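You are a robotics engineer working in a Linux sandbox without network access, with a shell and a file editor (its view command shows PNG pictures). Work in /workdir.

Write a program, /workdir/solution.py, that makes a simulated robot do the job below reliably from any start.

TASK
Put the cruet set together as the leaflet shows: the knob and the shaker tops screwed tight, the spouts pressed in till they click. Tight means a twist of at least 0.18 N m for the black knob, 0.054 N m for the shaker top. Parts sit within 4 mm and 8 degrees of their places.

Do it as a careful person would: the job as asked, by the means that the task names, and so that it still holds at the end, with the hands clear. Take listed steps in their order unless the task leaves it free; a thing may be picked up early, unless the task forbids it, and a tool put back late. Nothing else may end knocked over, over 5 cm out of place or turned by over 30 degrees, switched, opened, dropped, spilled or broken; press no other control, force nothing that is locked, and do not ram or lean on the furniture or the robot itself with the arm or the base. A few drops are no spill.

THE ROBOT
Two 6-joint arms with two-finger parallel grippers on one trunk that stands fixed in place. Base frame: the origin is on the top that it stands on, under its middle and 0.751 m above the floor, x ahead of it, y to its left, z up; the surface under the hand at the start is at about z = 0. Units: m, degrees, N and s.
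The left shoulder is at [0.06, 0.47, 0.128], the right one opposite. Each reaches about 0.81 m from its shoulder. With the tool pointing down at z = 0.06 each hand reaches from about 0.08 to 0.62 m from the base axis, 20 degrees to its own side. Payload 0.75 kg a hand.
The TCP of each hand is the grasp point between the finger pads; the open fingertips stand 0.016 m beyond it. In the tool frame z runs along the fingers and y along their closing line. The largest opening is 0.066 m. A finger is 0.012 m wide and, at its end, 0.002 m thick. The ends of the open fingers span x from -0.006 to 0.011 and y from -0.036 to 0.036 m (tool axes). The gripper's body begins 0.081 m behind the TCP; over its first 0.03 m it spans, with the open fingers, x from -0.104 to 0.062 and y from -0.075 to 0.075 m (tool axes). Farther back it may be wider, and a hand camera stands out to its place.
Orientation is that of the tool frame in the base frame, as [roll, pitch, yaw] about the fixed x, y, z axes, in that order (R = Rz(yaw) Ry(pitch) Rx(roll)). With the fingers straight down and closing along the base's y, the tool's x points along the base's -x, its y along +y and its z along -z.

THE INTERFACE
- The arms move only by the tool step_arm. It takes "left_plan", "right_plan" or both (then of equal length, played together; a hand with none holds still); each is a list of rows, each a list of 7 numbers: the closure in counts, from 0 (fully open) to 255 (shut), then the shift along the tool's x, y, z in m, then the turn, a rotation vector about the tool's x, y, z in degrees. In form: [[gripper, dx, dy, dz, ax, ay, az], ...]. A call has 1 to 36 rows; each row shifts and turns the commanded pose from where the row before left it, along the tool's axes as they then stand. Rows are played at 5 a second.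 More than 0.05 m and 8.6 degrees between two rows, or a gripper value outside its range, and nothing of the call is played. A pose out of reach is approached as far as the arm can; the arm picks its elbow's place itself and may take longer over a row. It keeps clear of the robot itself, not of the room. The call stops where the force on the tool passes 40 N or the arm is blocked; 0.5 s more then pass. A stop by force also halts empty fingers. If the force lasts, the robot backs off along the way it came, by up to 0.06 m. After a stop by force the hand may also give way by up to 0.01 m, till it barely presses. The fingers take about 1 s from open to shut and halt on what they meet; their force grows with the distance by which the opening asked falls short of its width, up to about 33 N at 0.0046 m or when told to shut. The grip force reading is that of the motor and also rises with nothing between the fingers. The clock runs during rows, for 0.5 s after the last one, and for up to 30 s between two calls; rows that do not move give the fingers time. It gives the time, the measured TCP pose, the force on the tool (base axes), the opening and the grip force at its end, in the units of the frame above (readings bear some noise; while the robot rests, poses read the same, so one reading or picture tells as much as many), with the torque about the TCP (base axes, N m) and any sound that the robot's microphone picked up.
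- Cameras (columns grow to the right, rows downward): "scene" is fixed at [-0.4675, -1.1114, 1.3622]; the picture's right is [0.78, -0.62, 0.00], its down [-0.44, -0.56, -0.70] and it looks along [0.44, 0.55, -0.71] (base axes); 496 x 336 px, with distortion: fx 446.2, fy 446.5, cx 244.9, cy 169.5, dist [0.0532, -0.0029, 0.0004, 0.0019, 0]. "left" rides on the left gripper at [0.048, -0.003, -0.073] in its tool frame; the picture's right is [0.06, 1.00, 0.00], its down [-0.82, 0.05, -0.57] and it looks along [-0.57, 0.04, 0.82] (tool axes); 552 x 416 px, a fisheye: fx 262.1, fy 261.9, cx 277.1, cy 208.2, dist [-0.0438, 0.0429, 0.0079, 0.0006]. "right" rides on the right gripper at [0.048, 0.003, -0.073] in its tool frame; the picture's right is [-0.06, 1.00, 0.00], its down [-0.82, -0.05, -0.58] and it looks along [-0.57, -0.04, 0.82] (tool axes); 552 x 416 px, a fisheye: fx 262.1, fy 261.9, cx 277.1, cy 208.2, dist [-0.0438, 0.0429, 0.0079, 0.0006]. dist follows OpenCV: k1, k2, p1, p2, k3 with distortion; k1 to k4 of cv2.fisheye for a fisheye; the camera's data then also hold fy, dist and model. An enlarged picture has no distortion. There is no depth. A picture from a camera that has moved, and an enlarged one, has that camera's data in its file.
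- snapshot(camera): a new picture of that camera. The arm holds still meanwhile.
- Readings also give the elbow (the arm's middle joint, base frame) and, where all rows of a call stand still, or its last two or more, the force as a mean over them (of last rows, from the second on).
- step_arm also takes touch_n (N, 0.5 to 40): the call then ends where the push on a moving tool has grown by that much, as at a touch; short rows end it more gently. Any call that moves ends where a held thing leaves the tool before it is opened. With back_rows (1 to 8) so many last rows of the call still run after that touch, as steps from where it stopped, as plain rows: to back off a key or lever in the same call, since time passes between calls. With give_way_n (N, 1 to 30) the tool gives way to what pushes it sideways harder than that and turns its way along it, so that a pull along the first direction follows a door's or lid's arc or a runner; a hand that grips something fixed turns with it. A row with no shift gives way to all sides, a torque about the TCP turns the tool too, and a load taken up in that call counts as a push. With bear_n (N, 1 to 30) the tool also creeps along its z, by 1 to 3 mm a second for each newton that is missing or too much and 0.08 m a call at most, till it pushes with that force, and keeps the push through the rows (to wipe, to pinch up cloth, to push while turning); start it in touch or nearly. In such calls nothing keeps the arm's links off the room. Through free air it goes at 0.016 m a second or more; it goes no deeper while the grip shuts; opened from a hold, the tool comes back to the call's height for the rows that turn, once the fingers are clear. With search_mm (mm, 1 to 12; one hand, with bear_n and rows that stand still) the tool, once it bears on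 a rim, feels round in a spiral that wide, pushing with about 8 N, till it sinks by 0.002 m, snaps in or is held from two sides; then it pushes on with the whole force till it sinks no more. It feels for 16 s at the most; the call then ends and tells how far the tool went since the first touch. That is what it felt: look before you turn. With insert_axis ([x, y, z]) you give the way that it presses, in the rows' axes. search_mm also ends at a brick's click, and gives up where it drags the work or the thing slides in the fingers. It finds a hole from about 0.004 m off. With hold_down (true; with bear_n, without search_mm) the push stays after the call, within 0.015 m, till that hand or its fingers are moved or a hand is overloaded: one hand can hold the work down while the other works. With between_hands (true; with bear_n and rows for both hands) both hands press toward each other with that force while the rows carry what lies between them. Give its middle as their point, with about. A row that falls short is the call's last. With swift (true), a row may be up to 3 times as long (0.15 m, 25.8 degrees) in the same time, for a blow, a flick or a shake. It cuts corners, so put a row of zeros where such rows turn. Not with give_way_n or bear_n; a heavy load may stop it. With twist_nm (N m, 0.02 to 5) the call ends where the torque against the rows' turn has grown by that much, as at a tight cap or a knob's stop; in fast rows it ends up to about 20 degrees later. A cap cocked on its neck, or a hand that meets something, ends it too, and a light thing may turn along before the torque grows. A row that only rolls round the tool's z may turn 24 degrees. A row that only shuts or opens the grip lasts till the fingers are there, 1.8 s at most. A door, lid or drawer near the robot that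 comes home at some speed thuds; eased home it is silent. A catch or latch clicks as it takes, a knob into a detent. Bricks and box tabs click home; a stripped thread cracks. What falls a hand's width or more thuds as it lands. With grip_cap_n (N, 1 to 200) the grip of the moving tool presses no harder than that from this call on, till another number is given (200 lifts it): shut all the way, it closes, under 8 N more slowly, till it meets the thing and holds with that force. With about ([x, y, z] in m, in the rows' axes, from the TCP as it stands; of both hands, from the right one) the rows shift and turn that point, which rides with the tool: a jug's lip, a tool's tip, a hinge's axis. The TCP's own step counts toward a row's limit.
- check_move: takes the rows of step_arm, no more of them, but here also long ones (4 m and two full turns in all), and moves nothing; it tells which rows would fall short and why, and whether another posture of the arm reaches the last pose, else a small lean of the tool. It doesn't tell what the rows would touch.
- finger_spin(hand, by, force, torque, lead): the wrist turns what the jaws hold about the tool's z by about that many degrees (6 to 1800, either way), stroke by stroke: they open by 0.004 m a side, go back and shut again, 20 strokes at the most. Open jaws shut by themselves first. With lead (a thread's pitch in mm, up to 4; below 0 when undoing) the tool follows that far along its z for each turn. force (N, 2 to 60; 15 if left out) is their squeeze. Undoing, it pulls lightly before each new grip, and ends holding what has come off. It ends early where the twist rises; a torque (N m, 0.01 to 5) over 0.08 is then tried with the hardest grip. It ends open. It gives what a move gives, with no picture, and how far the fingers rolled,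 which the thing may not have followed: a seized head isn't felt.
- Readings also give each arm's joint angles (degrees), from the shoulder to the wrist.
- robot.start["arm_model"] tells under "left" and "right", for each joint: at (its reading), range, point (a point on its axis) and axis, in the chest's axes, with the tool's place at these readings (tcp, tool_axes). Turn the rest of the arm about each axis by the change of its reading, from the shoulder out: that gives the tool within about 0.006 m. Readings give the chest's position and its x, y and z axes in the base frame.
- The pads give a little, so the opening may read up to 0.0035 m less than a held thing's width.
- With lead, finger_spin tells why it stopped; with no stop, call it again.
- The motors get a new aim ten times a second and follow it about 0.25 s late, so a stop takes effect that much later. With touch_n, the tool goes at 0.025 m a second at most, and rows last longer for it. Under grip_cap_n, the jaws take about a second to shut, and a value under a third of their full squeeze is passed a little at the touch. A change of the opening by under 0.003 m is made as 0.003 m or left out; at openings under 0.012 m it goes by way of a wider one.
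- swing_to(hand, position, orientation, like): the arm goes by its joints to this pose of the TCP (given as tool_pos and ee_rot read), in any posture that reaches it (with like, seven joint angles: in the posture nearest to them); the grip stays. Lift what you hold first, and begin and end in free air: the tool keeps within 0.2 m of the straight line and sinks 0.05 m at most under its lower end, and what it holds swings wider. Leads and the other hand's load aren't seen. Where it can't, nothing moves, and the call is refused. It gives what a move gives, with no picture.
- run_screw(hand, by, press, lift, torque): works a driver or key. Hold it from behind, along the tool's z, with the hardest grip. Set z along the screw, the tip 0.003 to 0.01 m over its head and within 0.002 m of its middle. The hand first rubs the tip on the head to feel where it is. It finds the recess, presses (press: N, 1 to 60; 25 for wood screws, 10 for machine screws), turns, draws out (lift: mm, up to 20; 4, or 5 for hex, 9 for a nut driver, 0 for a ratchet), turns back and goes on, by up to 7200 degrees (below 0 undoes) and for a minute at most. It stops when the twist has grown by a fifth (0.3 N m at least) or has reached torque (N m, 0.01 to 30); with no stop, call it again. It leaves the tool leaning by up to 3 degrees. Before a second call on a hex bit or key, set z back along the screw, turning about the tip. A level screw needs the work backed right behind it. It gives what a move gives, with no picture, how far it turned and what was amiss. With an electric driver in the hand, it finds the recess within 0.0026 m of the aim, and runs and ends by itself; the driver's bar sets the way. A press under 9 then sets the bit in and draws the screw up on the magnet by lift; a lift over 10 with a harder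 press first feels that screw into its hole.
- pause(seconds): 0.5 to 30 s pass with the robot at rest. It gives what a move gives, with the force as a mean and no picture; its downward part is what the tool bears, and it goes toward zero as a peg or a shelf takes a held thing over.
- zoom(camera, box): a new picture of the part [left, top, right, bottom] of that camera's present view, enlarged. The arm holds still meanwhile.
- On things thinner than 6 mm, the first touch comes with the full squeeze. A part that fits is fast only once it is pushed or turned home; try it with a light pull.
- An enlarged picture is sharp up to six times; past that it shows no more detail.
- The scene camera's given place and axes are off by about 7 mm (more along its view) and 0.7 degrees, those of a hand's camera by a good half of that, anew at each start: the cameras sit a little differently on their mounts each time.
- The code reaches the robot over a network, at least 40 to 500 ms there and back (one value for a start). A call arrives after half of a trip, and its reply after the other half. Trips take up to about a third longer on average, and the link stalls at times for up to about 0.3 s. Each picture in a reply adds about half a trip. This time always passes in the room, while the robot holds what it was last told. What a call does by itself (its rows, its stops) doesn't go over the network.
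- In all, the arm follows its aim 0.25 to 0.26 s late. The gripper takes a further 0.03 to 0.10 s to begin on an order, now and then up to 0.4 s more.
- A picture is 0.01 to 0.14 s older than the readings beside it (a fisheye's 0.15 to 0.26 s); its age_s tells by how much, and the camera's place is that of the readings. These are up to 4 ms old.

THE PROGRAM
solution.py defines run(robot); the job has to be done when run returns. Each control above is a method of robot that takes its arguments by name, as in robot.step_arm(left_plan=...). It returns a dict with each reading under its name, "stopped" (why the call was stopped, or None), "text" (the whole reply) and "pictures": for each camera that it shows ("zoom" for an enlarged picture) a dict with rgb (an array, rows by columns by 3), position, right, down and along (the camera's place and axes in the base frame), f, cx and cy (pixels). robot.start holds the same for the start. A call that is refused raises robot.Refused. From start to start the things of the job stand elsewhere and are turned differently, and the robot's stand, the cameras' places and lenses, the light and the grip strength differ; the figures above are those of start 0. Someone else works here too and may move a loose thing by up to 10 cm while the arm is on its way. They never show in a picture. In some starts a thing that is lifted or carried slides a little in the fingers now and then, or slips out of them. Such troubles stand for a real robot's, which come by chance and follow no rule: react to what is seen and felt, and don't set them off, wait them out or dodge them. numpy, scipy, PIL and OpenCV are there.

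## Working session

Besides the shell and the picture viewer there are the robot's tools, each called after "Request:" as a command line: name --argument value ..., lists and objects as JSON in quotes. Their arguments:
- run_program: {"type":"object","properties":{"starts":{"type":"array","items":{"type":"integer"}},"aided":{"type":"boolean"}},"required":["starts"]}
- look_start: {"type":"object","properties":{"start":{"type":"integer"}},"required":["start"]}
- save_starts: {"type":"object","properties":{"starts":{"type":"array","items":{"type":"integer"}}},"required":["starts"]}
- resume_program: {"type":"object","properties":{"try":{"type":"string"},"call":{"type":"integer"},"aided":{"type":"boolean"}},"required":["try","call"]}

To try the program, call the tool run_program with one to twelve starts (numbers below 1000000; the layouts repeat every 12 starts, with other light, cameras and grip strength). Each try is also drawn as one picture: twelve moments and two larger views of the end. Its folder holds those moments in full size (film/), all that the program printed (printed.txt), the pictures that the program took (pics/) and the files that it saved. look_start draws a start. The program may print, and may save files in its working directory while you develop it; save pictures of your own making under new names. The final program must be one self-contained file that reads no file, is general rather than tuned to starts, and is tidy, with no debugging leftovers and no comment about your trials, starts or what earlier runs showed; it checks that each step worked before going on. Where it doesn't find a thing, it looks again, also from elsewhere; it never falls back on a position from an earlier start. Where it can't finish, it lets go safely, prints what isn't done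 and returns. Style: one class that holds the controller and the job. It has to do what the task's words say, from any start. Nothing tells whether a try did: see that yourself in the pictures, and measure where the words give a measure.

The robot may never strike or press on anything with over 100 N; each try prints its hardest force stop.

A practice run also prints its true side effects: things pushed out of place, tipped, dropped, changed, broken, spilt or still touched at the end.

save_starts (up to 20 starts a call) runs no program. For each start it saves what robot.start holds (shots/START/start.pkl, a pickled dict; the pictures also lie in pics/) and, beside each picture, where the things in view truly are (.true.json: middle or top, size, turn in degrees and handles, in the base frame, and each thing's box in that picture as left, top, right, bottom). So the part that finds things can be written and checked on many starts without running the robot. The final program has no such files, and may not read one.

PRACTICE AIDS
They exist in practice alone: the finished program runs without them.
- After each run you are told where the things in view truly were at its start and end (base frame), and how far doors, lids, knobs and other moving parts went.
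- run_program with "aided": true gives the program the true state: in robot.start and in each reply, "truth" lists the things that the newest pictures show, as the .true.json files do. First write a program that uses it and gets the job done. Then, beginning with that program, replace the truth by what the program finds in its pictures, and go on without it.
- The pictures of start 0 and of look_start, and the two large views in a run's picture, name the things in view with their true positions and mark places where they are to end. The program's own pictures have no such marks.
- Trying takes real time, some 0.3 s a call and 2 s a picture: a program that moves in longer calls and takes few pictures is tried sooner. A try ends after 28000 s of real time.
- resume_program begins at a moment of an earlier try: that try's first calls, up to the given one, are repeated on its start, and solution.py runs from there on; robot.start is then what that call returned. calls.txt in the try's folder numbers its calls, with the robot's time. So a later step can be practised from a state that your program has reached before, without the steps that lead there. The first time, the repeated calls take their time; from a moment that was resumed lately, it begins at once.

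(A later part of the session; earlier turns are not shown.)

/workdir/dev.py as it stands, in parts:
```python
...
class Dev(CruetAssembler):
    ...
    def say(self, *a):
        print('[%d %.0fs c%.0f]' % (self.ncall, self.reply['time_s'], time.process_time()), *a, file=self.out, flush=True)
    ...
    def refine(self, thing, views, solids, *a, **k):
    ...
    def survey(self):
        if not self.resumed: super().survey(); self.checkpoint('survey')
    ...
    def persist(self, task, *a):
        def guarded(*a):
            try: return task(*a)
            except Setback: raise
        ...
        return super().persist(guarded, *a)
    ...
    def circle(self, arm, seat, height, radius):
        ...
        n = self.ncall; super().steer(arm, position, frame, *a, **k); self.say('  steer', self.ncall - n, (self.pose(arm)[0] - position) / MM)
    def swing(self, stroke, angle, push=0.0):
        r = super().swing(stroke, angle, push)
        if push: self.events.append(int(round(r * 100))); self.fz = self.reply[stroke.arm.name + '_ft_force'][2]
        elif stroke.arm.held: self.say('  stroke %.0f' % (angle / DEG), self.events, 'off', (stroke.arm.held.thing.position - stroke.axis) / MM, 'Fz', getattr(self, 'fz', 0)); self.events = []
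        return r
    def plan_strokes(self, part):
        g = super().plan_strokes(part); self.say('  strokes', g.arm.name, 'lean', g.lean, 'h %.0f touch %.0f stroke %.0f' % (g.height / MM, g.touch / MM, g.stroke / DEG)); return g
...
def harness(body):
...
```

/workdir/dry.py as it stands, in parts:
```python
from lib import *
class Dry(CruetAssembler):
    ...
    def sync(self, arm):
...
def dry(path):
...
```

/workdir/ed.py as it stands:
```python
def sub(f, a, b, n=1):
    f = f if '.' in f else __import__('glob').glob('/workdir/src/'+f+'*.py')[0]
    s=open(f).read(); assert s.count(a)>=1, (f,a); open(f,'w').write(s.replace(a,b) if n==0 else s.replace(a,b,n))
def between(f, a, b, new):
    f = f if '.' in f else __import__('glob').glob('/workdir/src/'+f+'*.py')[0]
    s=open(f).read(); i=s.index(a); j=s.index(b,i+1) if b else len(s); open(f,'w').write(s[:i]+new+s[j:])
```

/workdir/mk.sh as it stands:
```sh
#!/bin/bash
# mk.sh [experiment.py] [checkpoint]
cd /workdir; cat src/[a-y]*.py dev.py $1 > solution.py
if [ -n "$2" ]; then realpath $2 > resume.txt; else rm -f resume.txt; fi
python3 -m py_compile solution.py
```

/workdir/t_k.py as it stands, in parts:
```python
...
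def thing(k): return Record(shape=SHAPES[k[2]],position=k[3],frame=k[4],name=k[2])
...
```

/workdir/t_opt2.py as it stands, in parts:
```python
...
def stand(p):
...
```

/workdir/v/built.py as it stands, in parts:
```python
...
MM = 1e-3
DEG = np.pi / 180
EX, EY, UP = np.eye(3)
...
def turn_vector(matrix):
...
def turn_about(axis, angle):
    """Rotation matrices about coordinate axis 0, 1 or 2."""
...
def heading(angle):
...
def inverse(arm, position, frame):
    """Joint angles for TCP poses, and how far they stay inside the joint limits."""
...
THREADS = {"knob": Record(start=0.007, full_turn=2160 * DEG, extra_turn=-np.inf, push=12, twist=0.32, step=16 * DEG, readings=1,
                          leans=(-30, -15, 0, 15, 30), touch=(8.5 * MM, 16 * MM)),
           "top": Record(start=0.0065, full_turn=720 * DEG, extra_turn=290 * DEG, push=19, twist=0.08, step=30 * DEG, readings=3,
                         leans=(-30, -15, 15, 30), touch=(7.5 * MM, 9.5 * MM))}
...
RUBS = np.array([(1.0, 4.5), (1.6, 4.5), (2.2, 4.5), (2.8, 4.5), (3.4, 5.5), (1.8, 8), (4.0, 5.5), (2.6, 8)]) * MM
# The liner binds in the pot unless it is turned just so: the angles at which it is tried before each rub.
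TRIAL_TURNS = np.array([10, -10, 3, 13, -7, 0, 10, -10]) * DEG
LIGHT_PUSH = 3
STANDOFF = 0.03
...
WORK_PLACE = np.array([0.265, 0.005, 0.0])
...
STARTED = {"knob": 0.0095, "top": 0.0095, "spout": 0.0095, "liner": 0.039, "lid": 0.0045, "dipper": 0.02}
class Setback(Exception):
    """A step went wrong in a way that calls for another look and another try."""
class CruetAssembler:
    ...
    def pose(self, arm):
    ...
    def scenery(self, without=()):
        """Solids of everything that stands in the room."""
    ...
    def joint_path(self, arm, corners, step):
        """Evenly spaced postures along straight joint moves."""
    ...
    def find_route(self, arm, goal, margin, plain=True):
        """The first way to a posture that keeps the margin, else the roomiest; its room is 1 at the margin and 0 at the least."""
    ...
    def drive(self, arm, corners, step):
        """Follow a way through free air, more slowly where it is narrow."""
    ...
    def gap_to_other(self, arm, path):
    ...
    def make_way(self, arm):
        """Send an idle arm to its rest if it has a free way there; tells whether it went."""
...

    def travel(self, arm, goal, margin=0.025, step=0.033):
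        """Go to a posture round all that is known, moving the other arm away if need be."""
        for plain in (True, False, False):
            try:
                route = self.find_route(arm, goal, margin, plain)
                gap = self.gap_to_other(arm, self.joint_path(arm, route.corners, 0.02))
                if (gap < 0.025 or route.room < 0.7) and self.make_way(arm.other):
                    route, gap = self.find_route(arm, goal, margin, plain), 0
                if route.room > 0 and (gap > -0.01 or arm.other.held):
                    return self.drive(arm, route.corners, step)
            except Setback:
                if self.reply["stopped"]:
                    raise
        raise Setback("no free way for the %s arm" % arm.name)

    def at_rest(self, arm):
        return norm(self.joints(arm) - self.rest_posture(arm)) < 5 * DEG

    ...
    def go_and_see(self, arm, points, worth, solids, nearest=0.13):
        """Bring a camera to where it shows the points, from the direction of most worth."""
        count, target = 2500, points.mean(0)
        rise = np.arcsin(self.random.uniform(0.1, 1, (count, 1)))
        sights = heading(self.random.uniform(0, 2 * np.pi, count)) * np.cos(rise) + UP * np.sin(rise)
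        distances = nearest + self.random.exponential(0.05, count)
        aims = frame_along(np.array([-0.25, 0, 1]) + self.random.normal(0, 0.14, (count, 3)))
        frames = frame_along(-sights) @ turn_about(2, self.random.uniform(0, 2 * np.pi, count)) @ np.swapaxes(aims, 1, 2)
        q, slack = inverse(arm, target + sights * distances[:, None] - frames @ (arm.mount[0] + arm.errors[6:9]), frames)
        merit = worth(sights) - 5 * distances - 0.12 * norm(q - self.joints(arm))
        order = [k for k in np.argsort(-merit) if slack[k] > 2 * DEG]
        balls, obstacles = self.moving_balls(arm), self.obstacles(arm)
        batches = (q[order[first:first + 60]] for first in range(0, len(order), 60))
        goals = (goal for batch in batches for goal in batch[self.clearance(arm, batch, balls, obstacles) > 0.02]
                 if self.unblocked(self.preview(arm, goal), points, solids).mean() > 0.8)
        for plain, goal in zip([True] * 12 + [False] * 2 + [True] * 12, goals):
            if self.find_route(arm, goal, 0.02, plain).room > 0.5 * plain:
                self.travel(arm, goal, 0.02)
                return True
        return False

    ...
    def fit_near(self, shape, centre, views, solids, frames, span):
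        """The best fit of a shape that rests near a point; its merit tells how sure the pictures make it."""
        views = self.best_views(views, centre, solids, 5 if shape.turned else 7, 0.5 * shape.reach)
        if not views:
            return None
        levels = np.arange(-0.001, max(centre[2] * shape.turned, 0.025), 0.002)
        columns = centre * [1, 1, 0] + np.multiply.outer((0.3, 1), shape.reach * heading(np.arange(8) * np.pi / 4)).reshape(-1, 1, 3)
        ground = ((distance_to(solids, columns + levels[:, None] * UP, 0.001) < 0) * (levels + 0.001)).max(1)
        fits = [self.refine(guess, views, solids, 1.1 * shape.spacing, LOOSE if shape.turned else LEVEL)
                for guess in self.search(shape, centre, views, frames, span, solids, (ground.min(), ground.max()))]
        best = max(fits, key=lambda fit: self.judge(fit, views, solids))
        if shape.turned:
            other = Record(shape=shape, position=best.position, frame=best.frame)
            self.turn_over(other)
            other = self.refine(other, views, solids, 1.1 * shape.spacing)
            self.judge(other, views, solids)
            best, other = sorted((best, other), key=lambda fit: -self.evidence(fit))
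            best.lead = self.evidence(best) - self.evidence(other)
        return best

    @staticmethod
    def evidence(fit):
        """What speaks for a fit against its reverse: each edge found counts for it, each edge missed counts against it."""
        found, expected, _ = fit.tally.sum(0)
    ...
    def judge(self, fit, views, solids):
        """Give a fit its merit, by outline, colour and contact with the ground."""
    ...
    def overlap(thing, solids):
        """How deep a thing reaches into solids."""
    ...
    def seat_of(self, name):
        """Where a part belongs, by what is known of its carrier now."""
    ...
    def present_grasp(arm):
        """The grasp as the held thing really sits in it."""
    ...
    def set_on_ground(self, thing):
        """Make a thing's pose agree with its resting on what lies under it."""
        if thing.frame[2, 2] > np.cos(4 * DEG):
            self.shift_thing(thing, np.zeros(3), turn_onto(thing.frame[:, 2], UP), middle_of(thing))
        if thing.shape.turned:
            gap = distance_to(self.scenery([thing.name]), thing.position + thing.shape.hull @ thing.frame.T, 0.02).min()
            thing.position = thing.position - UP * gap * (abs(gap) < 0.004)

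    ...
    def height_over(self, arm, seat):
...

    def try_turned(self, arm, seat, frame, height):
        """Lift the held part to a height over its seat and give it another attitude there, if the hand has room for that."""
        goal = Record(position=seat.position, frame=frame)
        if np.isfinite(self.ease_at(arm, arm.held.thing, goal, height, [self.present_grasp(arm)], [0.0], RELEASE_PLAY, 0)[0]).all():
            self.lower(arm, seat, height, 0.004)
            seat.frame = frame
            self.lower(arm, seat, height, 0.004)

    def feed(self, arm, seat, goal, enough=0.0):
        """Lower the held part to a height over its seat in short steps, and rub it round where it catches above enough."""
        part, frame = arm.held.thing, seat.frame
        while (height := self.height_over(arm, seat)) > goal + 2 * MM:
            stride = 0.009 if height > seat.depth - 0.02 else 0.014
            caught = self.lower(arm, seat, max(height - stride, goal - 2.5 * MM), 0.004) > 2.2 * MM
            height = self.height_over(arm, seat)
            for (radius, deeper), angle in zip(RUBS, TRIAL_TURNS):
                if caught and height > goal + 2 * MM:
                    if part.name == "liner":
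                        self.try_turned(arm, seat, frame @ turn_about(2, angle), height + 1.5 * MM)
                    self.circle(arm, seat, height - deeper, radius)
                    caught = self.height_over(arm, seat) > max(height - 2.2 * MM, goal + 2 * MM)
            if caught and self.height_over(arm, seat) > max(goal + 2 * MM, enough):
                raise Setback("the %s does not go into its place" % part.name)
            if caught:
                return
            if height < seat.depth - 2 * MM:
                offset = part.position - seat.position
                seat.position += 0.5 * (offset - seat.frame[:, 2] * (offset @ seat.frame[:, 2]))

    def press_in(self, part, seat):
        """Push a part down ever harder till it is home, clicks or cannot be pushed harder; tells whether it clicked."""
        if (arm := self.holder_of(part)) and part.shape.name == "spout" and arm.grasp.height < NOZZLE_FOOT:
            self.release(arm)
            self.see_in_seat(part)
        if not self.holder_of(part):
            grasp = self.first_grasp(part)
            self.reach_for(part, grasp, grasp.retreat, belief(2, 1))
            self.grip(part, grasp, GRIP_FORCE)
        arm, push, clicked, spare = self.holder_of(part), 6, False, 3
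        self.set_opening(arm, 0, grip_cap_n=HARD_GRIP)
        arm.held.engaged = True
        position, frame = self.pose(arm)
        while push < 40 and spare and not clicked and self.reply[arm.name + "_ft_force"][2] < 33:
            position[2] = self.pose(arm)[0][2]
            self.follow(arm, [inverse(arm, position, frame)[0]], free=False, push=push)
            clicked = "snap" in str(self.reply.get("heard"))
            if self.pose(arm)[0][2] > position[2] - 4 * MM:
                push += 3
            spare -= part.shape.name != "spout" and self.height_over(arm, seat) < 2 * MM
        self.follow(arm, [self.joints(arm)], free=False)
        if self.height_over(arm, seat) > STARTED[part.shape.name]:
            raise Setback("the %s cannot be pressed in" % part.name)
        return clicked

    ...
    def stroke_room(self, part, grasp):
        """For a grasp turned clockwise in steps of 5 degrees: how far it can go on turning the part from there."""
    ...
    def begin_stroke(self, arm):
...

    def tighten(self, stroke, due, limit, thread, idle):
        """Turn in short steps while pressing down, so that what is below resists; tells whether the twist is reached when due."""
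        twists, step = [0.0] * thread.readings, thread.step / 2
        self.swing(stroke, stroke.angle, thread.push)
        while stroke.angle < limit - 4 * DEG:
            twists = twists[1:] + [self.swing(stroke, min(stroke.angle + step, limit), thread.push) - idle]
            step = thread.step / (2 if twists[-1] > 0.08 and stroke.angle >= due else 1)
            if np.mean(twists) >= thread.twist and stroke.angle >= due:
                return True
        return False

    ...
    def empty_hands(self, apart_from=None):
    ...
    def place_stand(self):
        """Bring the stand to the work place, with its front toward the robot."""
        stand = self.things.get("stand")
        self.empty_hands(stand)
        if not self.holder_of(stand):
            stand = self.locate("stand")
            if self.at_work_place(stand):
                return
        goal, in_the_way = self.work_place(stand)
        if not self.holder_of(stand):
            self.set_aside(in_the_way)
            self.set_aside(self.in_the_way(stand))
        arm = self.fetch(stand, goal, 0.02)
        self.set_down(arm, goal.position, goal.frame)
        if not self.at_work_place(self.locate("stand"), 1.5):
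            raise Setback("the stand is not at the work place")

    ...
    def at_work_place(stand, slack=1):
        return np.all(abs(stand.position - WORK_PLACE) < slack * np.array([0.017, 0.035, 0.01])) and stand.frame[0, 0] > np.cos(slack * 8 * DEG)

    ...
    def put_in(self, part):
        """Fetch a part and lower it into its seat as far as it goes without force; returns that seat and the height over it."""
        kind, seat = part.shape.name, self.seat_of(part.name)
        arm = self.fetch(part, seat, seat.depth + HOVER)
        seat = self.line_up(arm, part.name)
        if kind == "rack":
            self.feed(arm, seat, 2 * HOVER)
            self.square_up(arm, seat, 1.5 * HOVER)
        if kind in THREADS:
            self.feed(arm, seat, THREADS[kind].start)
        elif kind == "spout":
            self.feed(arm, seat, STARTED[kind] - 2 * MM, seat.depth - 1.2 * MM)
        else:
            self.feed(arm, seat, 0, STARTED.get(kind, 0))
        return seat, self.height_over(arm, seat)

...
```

```bash
cd /workdir && grep -n "LEVEL\b\|LOOSE\b" src/*.py | head; sed -n '/def belief/,/^$/p' src/*.py; sed -n '/    def search(/,$p' src/c_vision.py; sed -n '/^SHAPES/,/^GRIP_BANDS/p' src/a_x_shapes.py | cut -c1-170
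```

```text
src/a_x_shapes.py:263:LOOSE = belief(15, 25)
src/a_x_shapes.py:264:LEVEL = belief((30, 30, 2), (0.12, 0.12, 17))
src/c_vision.py:197:    def refine(self, thing, views, solids, window, prior=LOOSE, span=0.0):
src/c_where.py:96:                fits[name].append(max((self.refine(guess, views, ROBOT_SOLIDS, 0.004, LEVEL, 0.025) for guess in guesses),
src/c_where.py:152:        fits = [self.refine(guess, views, solids, 1.1 * shape.spacing, LOOSE if shape.turned else LEVEL)
def belief(shifts, turns, axes=np.eye(3)):
    """Information matrix of a pose that is known to so many mm and degrees along the given axes."""
    both = np.kron(np.eye(2), axes)
    return both @ np.diag(np.r_[np.ones(3) * shifts * MM, np.ones(3) * turns * DEG] ** -2) @ both.T

    def search(self, shape, centre, views, frames, span, solids, heights, count=3):
        """Best poses of a shape near a point, by edge and tint votes; its lowest point lies within heights."""
        step = shape.spacing / 2.2
        moves = ball_grid(span, 2 * step)
        slide = int(span / step) + 1
        total = np.zeros((len(frames), len(moves)), np.float32)
        for view in views:
            tones, square, axes = self.patch(view, centre, (shape.reach + span) * 1.15 + 4 * step, step)
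            size, depth = len(square), norm(centre - view.centre)
            coarse = square[::4, ::4] + (view.centre - square[::4, ::4]) * (shape.reach * 0.6 / depth)
            clear = self.unblocked(view, coarse.reshape(-1, 3), solids).reshape(coarse.shape[:2])
            if not clear.any():
                continue
            clear = np.kron(clear, np.ones((4, 4), np.float32))[2:, 2:]
            clear = np.pad(clear, (0, 2), "edge")[:size, :size]
            maps = np.dstack([self.edge_directions(tones), np.full((size, size), -0.2)]) * clear[..., None]
            tints = np.dstack([(self.tint_match(view, tones, tint) - 0.3) * clear for tint in shape.tints])

            def windows(image, points):
                local = (points + centre - view.centre) @ axes
                corner = np.rint(local[:, :2] / local[:, 2:] * depth / step).astype(int) + size // 2 - slide
                corner = np.clip(corner, 0, size - 2 * slide - 1)
                strips = np.lib.stride_tricks.sliding_window_view(image, (2 * slide + 1, 2 * slide + 1), (1, 2))
                return strips[:, corner[:, 1], corner[:, 0]].reshape(-1, (2 * slide + 1) ** 2)

            maps, tints = (np.ascontiguousarray(np.moveaxis(image, 2, 0), np.float32) for image in (maps, tints))
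            eyes = (view.centre - centre) @ frames + shape.middle
            local = (moves + centre - view.centre) @ axes
            cell = np.clip(np.rint(local[:, :2] / local[:, 2:] * depth / step).astype(int) + slide, 0, 2 * slide)
            cell = cell[:, 1] * (2 * slide + 1) + cell[:, 0]
            trust = min(1.0, 1.1 * MM / self.pixel_size(view, centre))
            for k, (points, tangents, weights) in enumerate(zip(*outline(shape, eyes))):
                shown = weights > 0
                along = tangents[shown] @ frames[k].T @ axes
                angle = 2 * np.arctan2(along[:, 1], along[:, 0])
                mix = np.float32([-np.cos(angle), -np.sin(angle), np.ones_like(angle)] * weights[shown])
                votes = mix.ravel() @ windows(maps, (points[shown] - shape.middle) @ frames[k].T)
                skin = shape.skin
                area = skin[:, 6] * dot(unit(eyes[k] - skin[:, :3]), skin[:, 3:6]) / (shape.spacing * TINT_BAND)
                skin, area = skin[area > 0], area[area > 0]
                mix = np.float32(area * (skin[:, 7] == np.arange(len(tints))[:, None]))
                votes += mix.ravel() @ windows(tints, (skin[:, :3] - shape.middle) @ frames[k].T)
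                votes = cv2.dilate(votes.reshape(2 * slide + 1, -1), np.ones((3, 3)), iterations=int(slack_of(view) / step + 0.3))
                total[k] += trust * votes.ravel()[cell]
        lowest = ((shape.hull - shape.middle) @ frames[:, 2].T).min(0)
        lowest = centre[2] + moves[:, 2] + lowest[:, None]
        total[(lowest < heights[0] - 1.5 * step) | (lowest > heights[1] + 1.5 * step)] = -1e6
        poses = []
        for _ in range(count):
            k, m = np.unravel_index(total.argmax(), total.shape)
            poses.append(Record(shape=shape, position=centre + moves[m] - frames[k] @ shape.middle, frame=frames[k]))
            axis = 2 if shape.turned else 0
            alike = frames[:, :, axis] @ frames[k, :, axis] > np.cos(25 * DEG)
            total[np.ix_(alike, norm(moves - moves[m]) < 6 * MM)] = -1e6
        return poses

    def find_edges(self, view, image, points, tangents, window, grain):
        """For outline samples: the direction across, the offset to the best edge, and its strength."""
        across = unit(np.cross(tangents, points - view.centre))
        pixels = project(view, points)
        side, ahead = ((project(view, points + grain * way) - pixels) for way in (across, tangents))
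        half = int(2.2 * window / grain) + 2
        marks = np.arange(-half, half + 1)
        line = pixels[:, None] + marks[:, None] * side[:, None]
        lines = [self.sample(image, line + k * ahead[:, None]).astype(np.float32) for k in (-2, -1, 0, 1, 2)]
        behind, tones, beyond = (self.tones(sum(part) / len(part)) * np.float32([1, 1.6, 1.6])
                                 for part in (lines[:2], lines, lines[3:]))
        change, askew = norm(tones[:, 2:] - tones[:, :-2]), norm(beyond - behind)[:, 2:-2]
        before, here, after = change[:, :-2], change[:, 1:-1], change[:, 2:]
        offsets = (marks[2:-2] + 0.5 * (after - before) / np.maximum(2 * here - before - after, 1e-6)) * grain
        strength = (here >= before) * (here > after) * here ** 2 / (here ** 2 + 0.06 ** 2 + 2 * askew ** 2 + 0.1 * change.max(1)[:, None] ** 2)
        best = np.arange(len(points)), (strength * np.exp(-0.5 * np.minimum((offsets / window) ** 2, 50))).argmax(1)
        return across, np.clip(offsets[best], -3 * window, 3 * window), np.minimum(1.15 * strength[best], 1)

    def seen_outline(self, thing, view, solids):
        """Points, tangents and weights of the part of a thing's outline that a picture should show."""
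        eye = (view.centre - thing.position) @ thing.frame
        points, tangents, weights = (part[0] for part in outline(thing.shape, eye[None]))
        points, shown = thing.position + points @ thing.frame.T, weights > 0
        shown[shown] = self.unblocked(view, points[shown], solids)
        return points[shown], tangents[shown] @ thing.frame.T, weights[shown]

    def edge_votes(self, thing, view, solids, span):
        """How well a thing's outline lies on a picture's edges for a square of shifts across the line of sight."""
        points, tangents, weights = self.seen_outline(thing, view, solids)
        if len(points) < 6:
            return np.zeros((1, 1), np.float32), np.zeros((1, 1, 3)), np.eye(3)[:, :2]
        middle = points.mean(0)
        pixel, axes = self.pixel_size(view, middle), frame_along(middle - view.centre)[:, :2]
        step = max(0.5 * MM, pixel, span / 16)
        marks = np.arange(-int(span / step), int(span / step) + 1) * step
        shifts = marks[:, None, None] * axes[:, 0] + marks[:, None] * axes[:, 1]
        small = cv2.resize(view.rgb, None, fx=pixel / step, fy=pixel / step, interpolation=cv2.INTER_AREA)
        pixels = (project(view, points[:, None] + shifts.reshape(-1, 3)) + 0.5) * pixel / step - 0.5
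        along = project(view, points + MM * tangents) - project(view, points)
        angle = 2 * np.arctan2(along[:, 1], along[:, 0])
        votes = -np.einsum("kn,nmk->m", np.array([np.cos(angle), np.sin(angle)]) * weights,
                           self.sample(self.edge_directions(self.tones(small)), pixels))
        return np.float32(np.maximum(votes, 0)).reshape(shifts.shape[:2]), shifts, axes / step

    def slide(self, thing, views, solids, span, prior):
        """The shift of a thing, and a further one for each picture, that lay its outline best on their edges."""
        moves = ball_grid(span, max(0.5 * MM, span / 10))
        total, found = np.zeros(len(moves)), []
        for view in views:
            votes, shifts, axes = self.edge_votes(thing, view, solids, span + 3 * slack_of(view))
            across = unit(axes.T)
            firmness = across.T @ np.linalg.inv(across @ view.slack @ across.T) @ across
            loose = cv2.dilate(votes, np.uint8(dot(shifts @ firmness, shifts) < 2.5))
            total += loose[tuple(np.clip(np.rint(moves @ axes).astype(int) + len(votes) // 2, 0, len(votes) - 1).T)]
            found.append((votes.ravel(), shifts.reshape(-1, 3), across.T @ across, firmness))
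        move = moves[((total + 1) * np.exp(-0.02 * dot(moves @ prior[:3, :3], moves))).argmax()]
        extras = []
        for votes, shifts, flatten, firmness in found:
            rest = shifts - move @ flatten
            extras.append(rest[((votes + 1) * np.exp(-0.05 * dot(rest @ firmness, rest))).argmax()] * (votes.size > 1))
        return move, extras

    def refine(self, thing, views, solids, window, prior=LOOSE, span=0.0):
        """Pull a thing's pose onto the edges in the pictures, each of which may be off by its slack.

        The prior is a 6 x 6 information matrix for shift and turn about the shape's middle.
        """
        moved, shifts = np.zeros(6), np.zeros((len(views), 3))
        if span or max(map(slack_of, views)) > MM:
            moved[:3], shifts = self.slide(thing, views, solids, span, prior)
        shape, frame, sights = thing.shape, thing.frame, []
        position, middle = thing.position + moved[:3], middle_of(thing) + moved[:3]
        for view, shift in zip(views, shifts):
            pixel = self.pixel_size(view, middle)
            grain = max(0.7 * pixel, 0.25 * MM)
            sights.append(Record(view=view, grain=grain, shift=shift, image=view.rgb if grain < 1.3 * pixel
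                                 else cv2.GaussianBlur(view.rgb, (0, 0), 0.45 * grain / pixel)))
        for round_ in range(8):
            information, pull = prior.copy(), -prior @ moved
            for sight in sights:
                view, reach = sight.view, max(window * 0.72 ** round_, 0.45 * MM, 1.1 * sight.grain)
                eye = (view.centre - position - sight.shift) @ frame
                points, tangents, weights = (part[0] for part in outline(shape, eye[None]))
                points, tangents = position + points @ frame.T, tangents @ frame.T
                if round_ in (0, 4):
                    sight.clear = weights > 0
                    sight.clear[sight.clear] = self.unblocked(view, points[sight.clear], solids)
                shown = sight.clear & (weights > 0)
                own, tug, sight.tally = np.zeros((6, 6)), np.zeros(6), (0, 0, 0)
                if shown.sum() >= 4:
                    across, offsets, strength = self.find_edges(view, sight.image, points[shown] + sight.shift,
                                                                tangents[shown], reach, sight.grain)
                    near = np.exp(-0.25 * (offsets / reach) ** 2)
                    rows = np.hstack([across, np.cross(points[shown] - middle, across)])
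                    weighted = rows.T * weights[shown] * strength * near / (0.6 * MM + sight.grain) ** 2
                    own, tug = weighted @ rows, weighted @ offsets
                    sight.tally = (weights[shown] @ (strength * near ** 2), weights[shown].sum(), weights.sum())
                firmness = np.linalg.inv(view.slack)
                sight.slack = np.linalg.inv(own[:3, :3] + firmness)
                taken = sight.slack @ (tug[:3] - firmness @ sight.shift)
                sight.shift, sight.follows = sight.shift + taken, sight.slack @ own[:3]
                information += own - own[:, :3] @ sight.follows
                pull += tug - own[:, :3] @ taken
            step = np.linalg.solve(information, pull)
            for sight in sights:
                sight.shift = sight.shift - sight.follows @ step
            moved += step
            middle, frame = middle + step[:3], turn(step[3:]) @ frame
            position = middle - frame @ shape.middle
        tally = np.array([sight.tally for sight in sights], float).reshape(-1, 3)
        return Record(shape=shape, position=position, frame=frame, spread=np.linalg.inv(information), tally=tally,
                      shifts=[(sight.shift, sight.slack) for sight in sights], support=tally[:, 0].sum() / (tally[:, 1].sum() + 3),
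                      sightings=(tally[:, 1] / (tally[:, 2] + 1e-9)).sum())
SHAPES = {shape.name: shape for shape in (
    flat_shape("stand", "wood",
               [box_edges((-87, -120, 0), (63, 120, 20), 6), box_edges((-80, -113, 14), (56, 113, 20), 6, True)],
               [box((-87, -120, 0), (63, 120, 14)), box((-87, -120, 14), (-80, 120, 20)), box((56, -120, 14), (63, 120, 20)),
                box((-87, -120, 14), (63, -113, 20)), box((-87, 113, 14), (63, 120, 20)), cone(14, 182, 4)], 6, 0.35,
               itertools.product(range(-66, 50, 18), range(-99, 100, 18), [14]),
               post=[(4, 14), (4, 167), (3.8, 168), (3.8, 180.5), (2.7, 182), (0, 182)]),
    flat_shape("rack", "steel",
               [box_edges((-79, -112, 28), (55, 112, 32), 5, standing=False)]
               + [hole_edges(radius, 28, 32, 4, (x, y)) for x, y, radius in RACK_HOLES.values()],
               [box((-79, -112, 28), (55, 112, 32)), cone(32, 52, 12)]
               + [cone(0, 28, 4, at=(x, y)) for x in (-73, 49) for y in (-106, 106)], 5, 0.2,
               itertools.product((-74, -20, -8), range(-100, 101, 20), [32]),
               post=[(20, 32), (12, 32), (12, 52), (4.7, 52), (4.7, 48)]),
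    flat_shape("plain board", "board", [box_edges((-134, -134, 0), (134, 134, 10), 9)],
               [box((-134, -134, 0), (134, 134, 10))], 9, 0, itertools.product(range(-121, 122, 27), range(-121, 122, 27), [10])),
    flat_shape("holder board", "board",
               [box_edges((-135, -114, 0), (135, 114, 10), 9), box_edges((-114, -100, 10), (-76, 100, 28), 9)],
               [box((-135, -114, 0), (135, 114, 10)), box((-114, -100, 10), (-104, 100, 28)), box((-86, -100, 10), (-76, 100, 28)),
                box((-114, -100, 10), (-76, -9, 28)), box((-114, 9, 10), (-76, 61, 28)), box((-114, 79, 10), (-76, 100, 28)),
                box((-102, -77, 28), (-99, -63, 54)), box((-91, -77, 28), (-88, -63, 54)),
                box((-99, -77, 28), (-91, -74, 54)), box((-99, -66, 28), (-91, -63, 54))],
               9, 0, itertools.product(range(-121, 122, 27), range(-100, 101, 25), [10])),
    tube_shape("stem", "wood", 11, 95, 3.0),
    tube_shape("collar", "white", 16, 10, 2.2),
    turned_shape("knob", "black", [(4, 4), (4, 0), (12, 0), (12, 10.3), (17, 14.3), (17, 29), (15.5, 32.5), (12, 34), (0, 34)],
                 [(0, 12, 12), (12, 30, 17), (30, 34, 17, 13)], 2.5, 0.03),
    bottle_shape("oil", "green"),
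    bottle_shape("vinegar", "red"),
    turned_shape("spout", [("cork", 0, 11.9), ("metal", 12, 48)],
                 [(0, 0), (6.6, 0), (8.1, 3), (8.1, 12), (12.5, 12), (12.5, 22.5), (12, 23), (4.5, 23), (2.7, 48), (0, 48)],
                 [(0, 12, 8.1), (12, 23, 12.5), (23, 48, 4.5, 2.7)], 2.0, 0.015),
    caster_shape("salt", "white"),
    caster_shape("pepper", "black"),
    caster_shape("sugar", "teal"),
    turned_shape("top", [("metal", 12, 19)], [(0, 12), (14, 12), (14, 0), (17, 0), (17, 12.6), (15.9, 14.8), (13.9, 15.7), (8.5, 17.8), (0, 18.4)],
                 [(0, 14, 17), (14, 18, 16, 8)], 2.2, 0.015),
    turned_shape("pot", "yellow", [(0, 0), (17, 0), (18, 1), (18, 46), (15, 46), (15, 36)], [(0, 46, 18)], 2.8, 0.04),
    turned_shape("liner", "blue", [(0, 0), (13, 0), (14, 1), (14, 54), (11, 54), (11, 44)], [(0, 54, 14)], 2.8, 0.02),
    turned_shape("lid", "yellow", [(4.2, 4), (4.2, 0), (9.1, 0), (10.1, 1.8), (10.1, 7), (16, 7), (16, 14.2), (15.4, 15.4),
                                      (14.1, 16), (4.2, 16), (4.2, 12)], [(0, 7, 10.1), (7, 16, 16)], 2.2, 0.01),
    turned_shape("dipper", [("scarlet", 26, 44)], [(0, 0), (1, 0), (3.3, 4.7), (3.3, 12), (2.5, 17), (2.5, 26), (7.5, 26), (7.5, 40.8),
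                                                   (6.5, 43), (4.3, 44), (0, 44)],
                 [(0, 5, 1, 3.3), (5, 26, 3.2), (26, 41, 7.5), (41, 44, 7.5, 5)], 1.8, 0.005),
)}


def outline(shape, eyes):
    """Edge samples of a shape as seen from eyes in its own frame: points, tangents, weights."""
    edges, eyes = shape.edges, eyes[:, None]
    sight = eyes - edges[:, :3]
    front, other = dot(sight, edges[:, 6:9]) > 0, dot(sight, edges[:, 9:12]) > 0
    weights = np.where(front & other, edges[:, 12], (front != other) * (1 - edges[:, 13]))
    points = [np.broadcast_to(edges[:, :3], sight.shape)]
    tangents, weights = [np.broadcast_to(edges[:, 3:6], sight.shape)], [weights]
    radius, height, outward, upward = shape.limbs.T
    cos = (radius - upward / outward * (eyes[..., 2] - height)) / (norm(eyes[..., :2]) + 1e-9)
    for sign in (-1, 1):
        radial = heading(np.arctan2(eyes[..., 1], eyes[..., 0]) + sign * np.arccos(np.clip(cos, -1, 1)))
        points.append(radial * radius[:, None] + height[:, None] * UP)
        tangents.append(outward[:, None] * UP - upward[:, None] * radial)
        weights.append((abs(cos) < 1) * np.sqrt(1 - dot(unit(eyes - points[-1]), tangents[-1]) ** 2))
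    points, tangents, weights = (np.concatenate(part, 1) for part in (points, tangents, weights))
    shown = np.nonzero(weights)
    weights[shown] *= ~hidden_by(shape.solids[shape.solids[:, 15] > 0], eyes[shown[0], 0], points[shown])
    return points, tangents, weights


def ball_grid(radius, step):
    marks = np.arange(-int(radius / step), int(radius / step) + 1) * step
    points = np.stack(np.meshgrid(marks, marks, marks, indexing="ij"), -1).reshape(-1, 3)
    return points[norm(points) <= radius]


def attitudes(tilts, step):
    """Frames whose z has one of the given tilts from upright, all round in even steps (degrees)."""
    axes = []
    for tilt in np.array(tilts) * DEG:
        count = max(int(360 * np.sin(tilt) / step + 0.5), 1)
        axes += list(heading(np.arange(count) * 2 * np.pi / count) * np.sin(tilt) + np.cos(tilt) * UP)
    return frame_along(np.array(axes))


TINT_BAND = 6 * MM
# Log brightness, log red/green and log blue/green against the scene's light parts: means, then spreads.
TINTS = {name: np.float32(row).reshape(2, 3) for name, row in {
    "white": (0.25, -0.07, 0.08, 0.22, 0.06, 0.08), "black": (-1.1, 0.04, 0.0, 0.3, 0.07, 0.1),
    "steel": (-0.07, 0.02, 0.02, 0.25, 0.06, 0.07), "metal": (-0.3, 0.02, 0.01, 0.42, 0.08, 0.1),
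    "cork": (-0.35, 0.14, -0.28, 0.3, 0.06, 0.1), "wood": (-0.69, 0.29, -0.26, 0.18, 0.06, 0.1),
    "green": (-0.5, -0.14, -0.65, 0.35, 0.08, 0.22), "red": (-0.9, 0.7, 0.0, 0.35, 0.2, 0.12),
    "scarlet": (-0.6, 0.92, -0.2, 0.3, 0.2, 0.12), "teal": (-0.3, -0.53, 0.02, 0.35, 0.18, 0.1),
    "yellow": (-0.25, 0.12, -0.88, 0.4, 0.08, 0.22), "blue": (-0.67, -0.2, 0.69, 0.35, 0.16, 0.22),
    "board": (-0.12, 0.07, -0.17, 0.28, 0.05, 0.09), "table": (-1.28, 0.33, -0.18, 0.27, 0.13, 0.13)}.items()}
BOARDS = ("plain board", "holder board")
LARGE_THINGS = ("stand", "rack")
SMALL_THINGS = ("stem", "collar", "knob", "oil", "vinegar", "spout 1", "spout 2", "salt", "pepper", "sugar",
                "top 1", "top 2", "top 3", "pot", "liner", "lid", "dipper")
LEAFLET_LEAN, LEAFLET_WIDTH = 30 * DEG, 420


def shape_of(name):
    return SHAPES[name.rstrip(" 123")]


LOOSE_ATTITUDES = attitudes((0, 20, 68, 90, 112, 160, 180), 16)
GRID_STEP = 0.005
FOOTPRINT = np.stack(np.meshgrid(range(-16, 17), range(-16, 17), [0], indexing="ij"), -1)[:, :, 0] * GRID_STEP
GRID_LEVELS = np.array([0.012, 0.021, 0.032, 0.042, 0.056])
SURE, DOUBTFUL = 0.45, 0.12
TOLD_BY_OUTLINE = {"stand": 0.58, "rack": 0.62, "set": 0.58, "stem": 0.72}
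SOCKET_FLOOR = 0.028


def middle_of(thing):
    return thing.position + thing.frame @ thing.shape.middle


def belief(shifts, turns, axes=np.eye(3)):
    """Information matrix of a pose that is known to so many mm and degrees along the given axes."""
    both = np.kron(np.eye(2), axes)
    return both @ np.diag(np.r_[np.ones(3) * shifts * MM, np.ones(3) * turns * DEG] ** -2) @ both.T


def scatter(size):
    """Covariance of a place that is known to so many mm."""
    return np.eye(3) * (size * MM) ** 2


def slack_of(view):
    """How far a picture's camera may be from where it is believed to be."""
    return np.sqrt(np.linalg.eigvalsh(view.slack)[-1])


LOOSE = belief(15, 25)
LEVEL = belief((30, 30, 2), (0.12, 0.12, 17))

# Where the pads may take each shape: from height, to height, radius (mm). A spout can be pressed in only by its nozzle.
NOZZLE_FOOT = 0.024
BOTTLE_BANDS, CASTER_BANDS = [(35, 73, 22), (94, 107, 12.2)], [(25, 56, 18)]
GRIP_BANDS = {"stand": [(150, 180, 4)], "rack": [(33, 52, 12)], "stem": [(35, 95, 11)], "collar": [(0, 10, 16)],
```

```bash
cd /workdir && python3 - <<'E'
from ed import *
# travel split
between('b_m', '    def travel(self', '    def at_rest', '''    def try_travel(self, arm, goal, margin=0.025, step=0.033):
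        """Go to a posture round all that is known, moving the other arm away if need be; tells whether there was a way."""
        for plain in (True, False, False):
            try:
                route = self.find_route(arm, goal, margin, plain)
                gap = self.gap_to_other(arm, self.joint_path(arm, route.corners, 0.02))
                if (gap < 0.025 or route.room < 0.7) and self.make_way(arm.other):
                    route, gap = self.find_route(arm, goal, margin, plain), 0
                if route.room > 0 and (gap > -0.01 or arm.other.held):
                    self.drive(arm, route.corners, step)
                    return True
            except Setback:
                if self.reply["stopped"]:
                    raise
        return False

    def travel(self, arm, goal, margin=0.025, step=0.033):
        if not self.try_travel(arm, goal, margin, step):
            raise Setback("no free way for the %s arm" % arm.name)

''')
sub('b_m', '''            if self.find_route(arm, goal, 0.02, plain).room > 0.5 * plain:
                self.travel(arm, goal, 0.02)
                return True''', '''            if self.find_route(arm, goal, 0.02, plain).room > 0.5 * plain and self.try_travel(arm, goal, 0.02):
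                return True''')
# askew large things
sub('c_w', '''            best.lead = self.evidence(best) - self.evidence(other)
''', '''            best.lead = self.evidence(best) - self.evidence(other)
        elif 0.25 < best.support < 0.6:
            askew = self.refine(best, views, solids, 1.1 * shape.spacing)
            if self.judge(askew, views, solids) > 1.2 * best.merit:
                best = askew
''')
sub('f_h', 'if thing.frame[2, 2] > np.cos(4 * DEG):', 'if thing.frame[2, 2] > np.cos(4 * DEG if thing.shape.turned else 1.5 * DEG):')
sub('h_j', '''        return np.all(abs(stand.position - WORK_PLACE) < slack * np.array([0.017, 0.035, 0.01])) and stand.frame[0, 0] > np.cos(slack * 8 * DEG)''',
'''        errors = np.r_[(stand.position - WORK_PLACE) / MM, turn_vector(stand.frame) / DEG]
        return np.all(abs(errors) < slack * np.array([17, 35, 10, 1, 1, 8]))''')
sub('h_j', '''        self.empty_hands(stand)
''', '''        self.empty_hands(None if self.setbacks == 3 else stand)
''')
# liner
between('f_h', '    def try_turned', '    def feed', '')
between('f_h', '    def feed', '            if caught and self.height_over(arm, seat) > max(goal', '''    def feed(self, arm, seat, goal, enough=0.0):
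        """Lower the held part to a height over its seat in short steps, and rub it round where it catches above enough."""
        part = arm.held.thing
        while (height := self.height_over(arm, seat)) > goal + 2 * MM:
            stride = 0.009 if height > seat.depth - 0.02 else 0.014
            caught = self.lower(arm, seat, max(height - stride, goal - 2.5 * MM), 0.004) > 2.2 * MM
            height = self.height_over(arm, seat)
            for radius, deeper in RUBS:
                if caught and height > goal + 2 * MM:
                    self.circle(arm, seat, height - deeper, radius)
                    caught = self.height_over(arm, seat) > max(height - 2.2 * MM, goal + 2 * MM)
''')
between('f_h', '        arm.held.engaged = True\n        position, frame = self.pose(arm)\n        while push', '            spare -= ', '''        stroke = self.begin_stroke(arm)
        while push < 37 and spare and not clicked and self.reply[arm.name + "_ft_force"][2] < 32:
            height = self.height_over(arm, seat)
            stroke.position[2] = self.pose(arm)[0][2]
            self.swing(stroke, 0.0, push)
            clicked = "snap" in str(self.reply.get("heard"))
            if part.name == "liner" and self.height_over(arm, seat) > max(height - 3 * MM, MM):
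                self.wring(stroke, seat, push)
            if self.height_over(arm, seat) > height - 4 * MM:
                push += 3
''')
sub('g_s', '''    def swing(self, stroke, angle, push=0.0):
        """Take the hand round the stroke's upright axis to a clockwise angle; returns the twist that the wrist then exerts."""
        arm = stroke.arm
        spins = turn_about(2, -np.linspace(stroke.angle, angle, int(abs(angle - stroke.angle) / (8 * DEG)) + 2)[1:])
        path = inverse(arm, stroke.axis + spins @ (stroke.position - stroke.axis), spins @ stroke.frame)[0]
''', '''    def swing(self, stroke, angle, push=0.0, wobble=0.0):
        """Take the hand round the stroke's upright axis to a clockwise angle; returns the twist that the wrist then exerts."""
        arm, count = stroke.arm, int(abs(angle - stroke.angle) / (8 * DEG)) + 1 + 12 * bool(wobble)
        spins = turn_about(2, -np.linspace(stroke.angle, angle, count + 1)[1:])
        axes = stroke.axis + wobble * heading(np.arange(count) * np.pi / 3)
        path = inverse(arm, axes + spins @ (stroke.position - stroke.axis), spins @ stroke.frame)[0]
''')
sub('g_s', '''    def tighten(self''', '''    def wring(self, stroke, seat, push):
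        """Rock and twist a part that binds in its seat while pushing it down, and turn it back without the push."""
        arm, part = stroke.arm, stroke.arm.held.thing
        lower = part.position - np.clip(self.height_over(arm, seat), 0, 0.01) * UP
        room = self.stroke_room(Record(name=part.name, shape=part.shape, position=lower, frame=part.frame), self.present_grasp(arm))
        back = max(k for k in range(5) if room[-k] >= k * 5 * DEG) * 5 * DEG
        for move in ((-back,), (min(room[0], 40 * DEG - back), push, 2.5 * MM), (0.0,)):
            stroke.position[2] = self.pose(arm)[0][2]
            self.swing(stroke, *move)

    def tighten(self''')
sub('h_j', '''        else:
            self.feed(arm, seat, 0, STARTED.get(kind, 0))''', '''        elif kind == "liner":
            self.feed(arm, seat, STARTED[kind] - 5 * MM, STARTED[kind])
        else:
            self.feed(arm, seat, 0, STARTED.get(kind, 0))''')
between('a_x', '# The liner binds', 'LIGHT_PUSH', '')
sub('dev.py', '''    def swing(self, stroke, angle, push=0.0):
        r = super().swing(stroke, angle, push)
''', '''    def swing(self, stroke, angle, push=0.0, wobble=0.0):
        r = super().swing(stroke, angle, push, wobble); t = stroke.arm.held and stroke.arm.held.thing
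        if t and t.shape.name not in THREADS:
            if push and t.name == 'liner': self.say('  push %d angle %.0f h %.1f' % (push, angle / DEG, (t.position - self.seat_of(t.name).position)[2] / MM), 'F', self.reply[stroke.arm.name + '_ft_force'])
            return r
''')
E
cat > xl.py <<'E'
def body(self):
    self.persist(self.survey); self.persist(self.place_stand)
    for n in ('rack', 'pot', 'liner'): self.persist(self.fit_part, n)
run = harness(body)
E
./mk.sh xl.py; cat > t_st2.py <<'E'
from dry import *
fs=sorted(glob.glob('runs/05[35]*/ck_*survey.pkl')); rng=np.random.default_rng(int(sys.argv[1]))
for k in range(40):
    f=fs[rng.integers(len(fs))]; j=dry(f); s=j.things['stand']
    for _ in range(300):
        s.position=np.r_[rng.uniform((.18,-.08),(.4,.08)),0]; s.frame=turn_about(2,rng.uniform(-np.pi,np.pi))
        if j.overlap(s,j.scenery(['stand'])[1:])<0.003: break
    p0=s.position.copy(); y0=turn_vector(s.frame)[2]/DEG; t=time.time()
    try: j.persist(j.place_stand)
    except Setback as e: j.sets.append('GAVE UP')
    L=[l for l in j.log if l[0]=='stand']
    if j.sets or L and max(l[1][2] for l in L)>.075: print(f.split('/')[1], (p0[:2]/MM).round(), round(y0), L and 'zmax %.0f tilt %.0f n %d t %.0f'%(max(l[1][2] for l in L)/MM, max(l[2] for l in L), len(L), time.time()-t), j.picks, j.sets)
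E
(python3 t_st2.py 0 > /tmp/a1.txt & python3 t_st2.py 1 > /tmp/a2.txt; wait); cat /tmp/a1.txt /tmp/a2.txt | sort | cut -c1-320
```

```text
053_start48 [200.  13.] -72 zmax 100 tilt 0 n 40 t 1 ['stand left l15 h152'] []
053_start49 [291.  46.] -74 zmax 100 tilt 0 n 40 t 1 ['stand left l15 h152'] []
053_start49 [363.  46.] -94 zmax 100 tilt 0 n 46 t 1 ['stand left l15 h152'] []
053_start50 [187.  49.] 103 zmax 100 tilt 0 n 47 t 1 ['stand left l15 h152'] []
053_start50 [200.  74.] 91 zmax 100 tilt 0 n 45 t 2 ['lid left l-15 h17', 'stand left l15 h152'] []
053_start51 [325. -41.] 97 zmax 100 tilt 0 n 46 t 1 ['stand right l15 h152'] []
055_start53 [184. -67.] -102 zmax 140 tilt 0 n 54 t 2 ['liner right l-60 h29', 'stand right l15 h152'] []
055_start53 [324. -36.] 73 zmax 140 tilt 0 n 47 t 2 ['liner right l-60 h29', 'stand right l15 h152'] []
055_start55 [338.  54.] -79 zmax 100 tilt 0 n 41 t 1 ['stand left l15 h152'] []
055_start56 [187.  37.] -117 zmax 100 tilt 0 n 56 t 1 ['stand left l15 h152'] []
055_start56 [213.  -8.] 107 zmax 100 tilt 0 n 51 t 1 ['stand right l15 h152'] []
055_start56 [274.  19.] 178 zmax 100 tilt 0 n 69 t 2 ['salt left l-15 h33', 'stand left l0 h152'] []
055_start57 [213.  51.] 66 zmax 100 tilt 0 n 38 t 1 ['stand left l15 h152'] []
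```

```bash
cd /workdir && python3 - <<'E'
from ed import *
sub('h_j', 'self.feed(arm, seat, STARTED[kind] - 5 * MM, STARTED[kind])', 'self.feed(arm, seat, STARTED[kind] - 5 * MM, seat.depth - 0.5 * MM)')
E
./mk.sh xl.py
```

```text
(no output)
```

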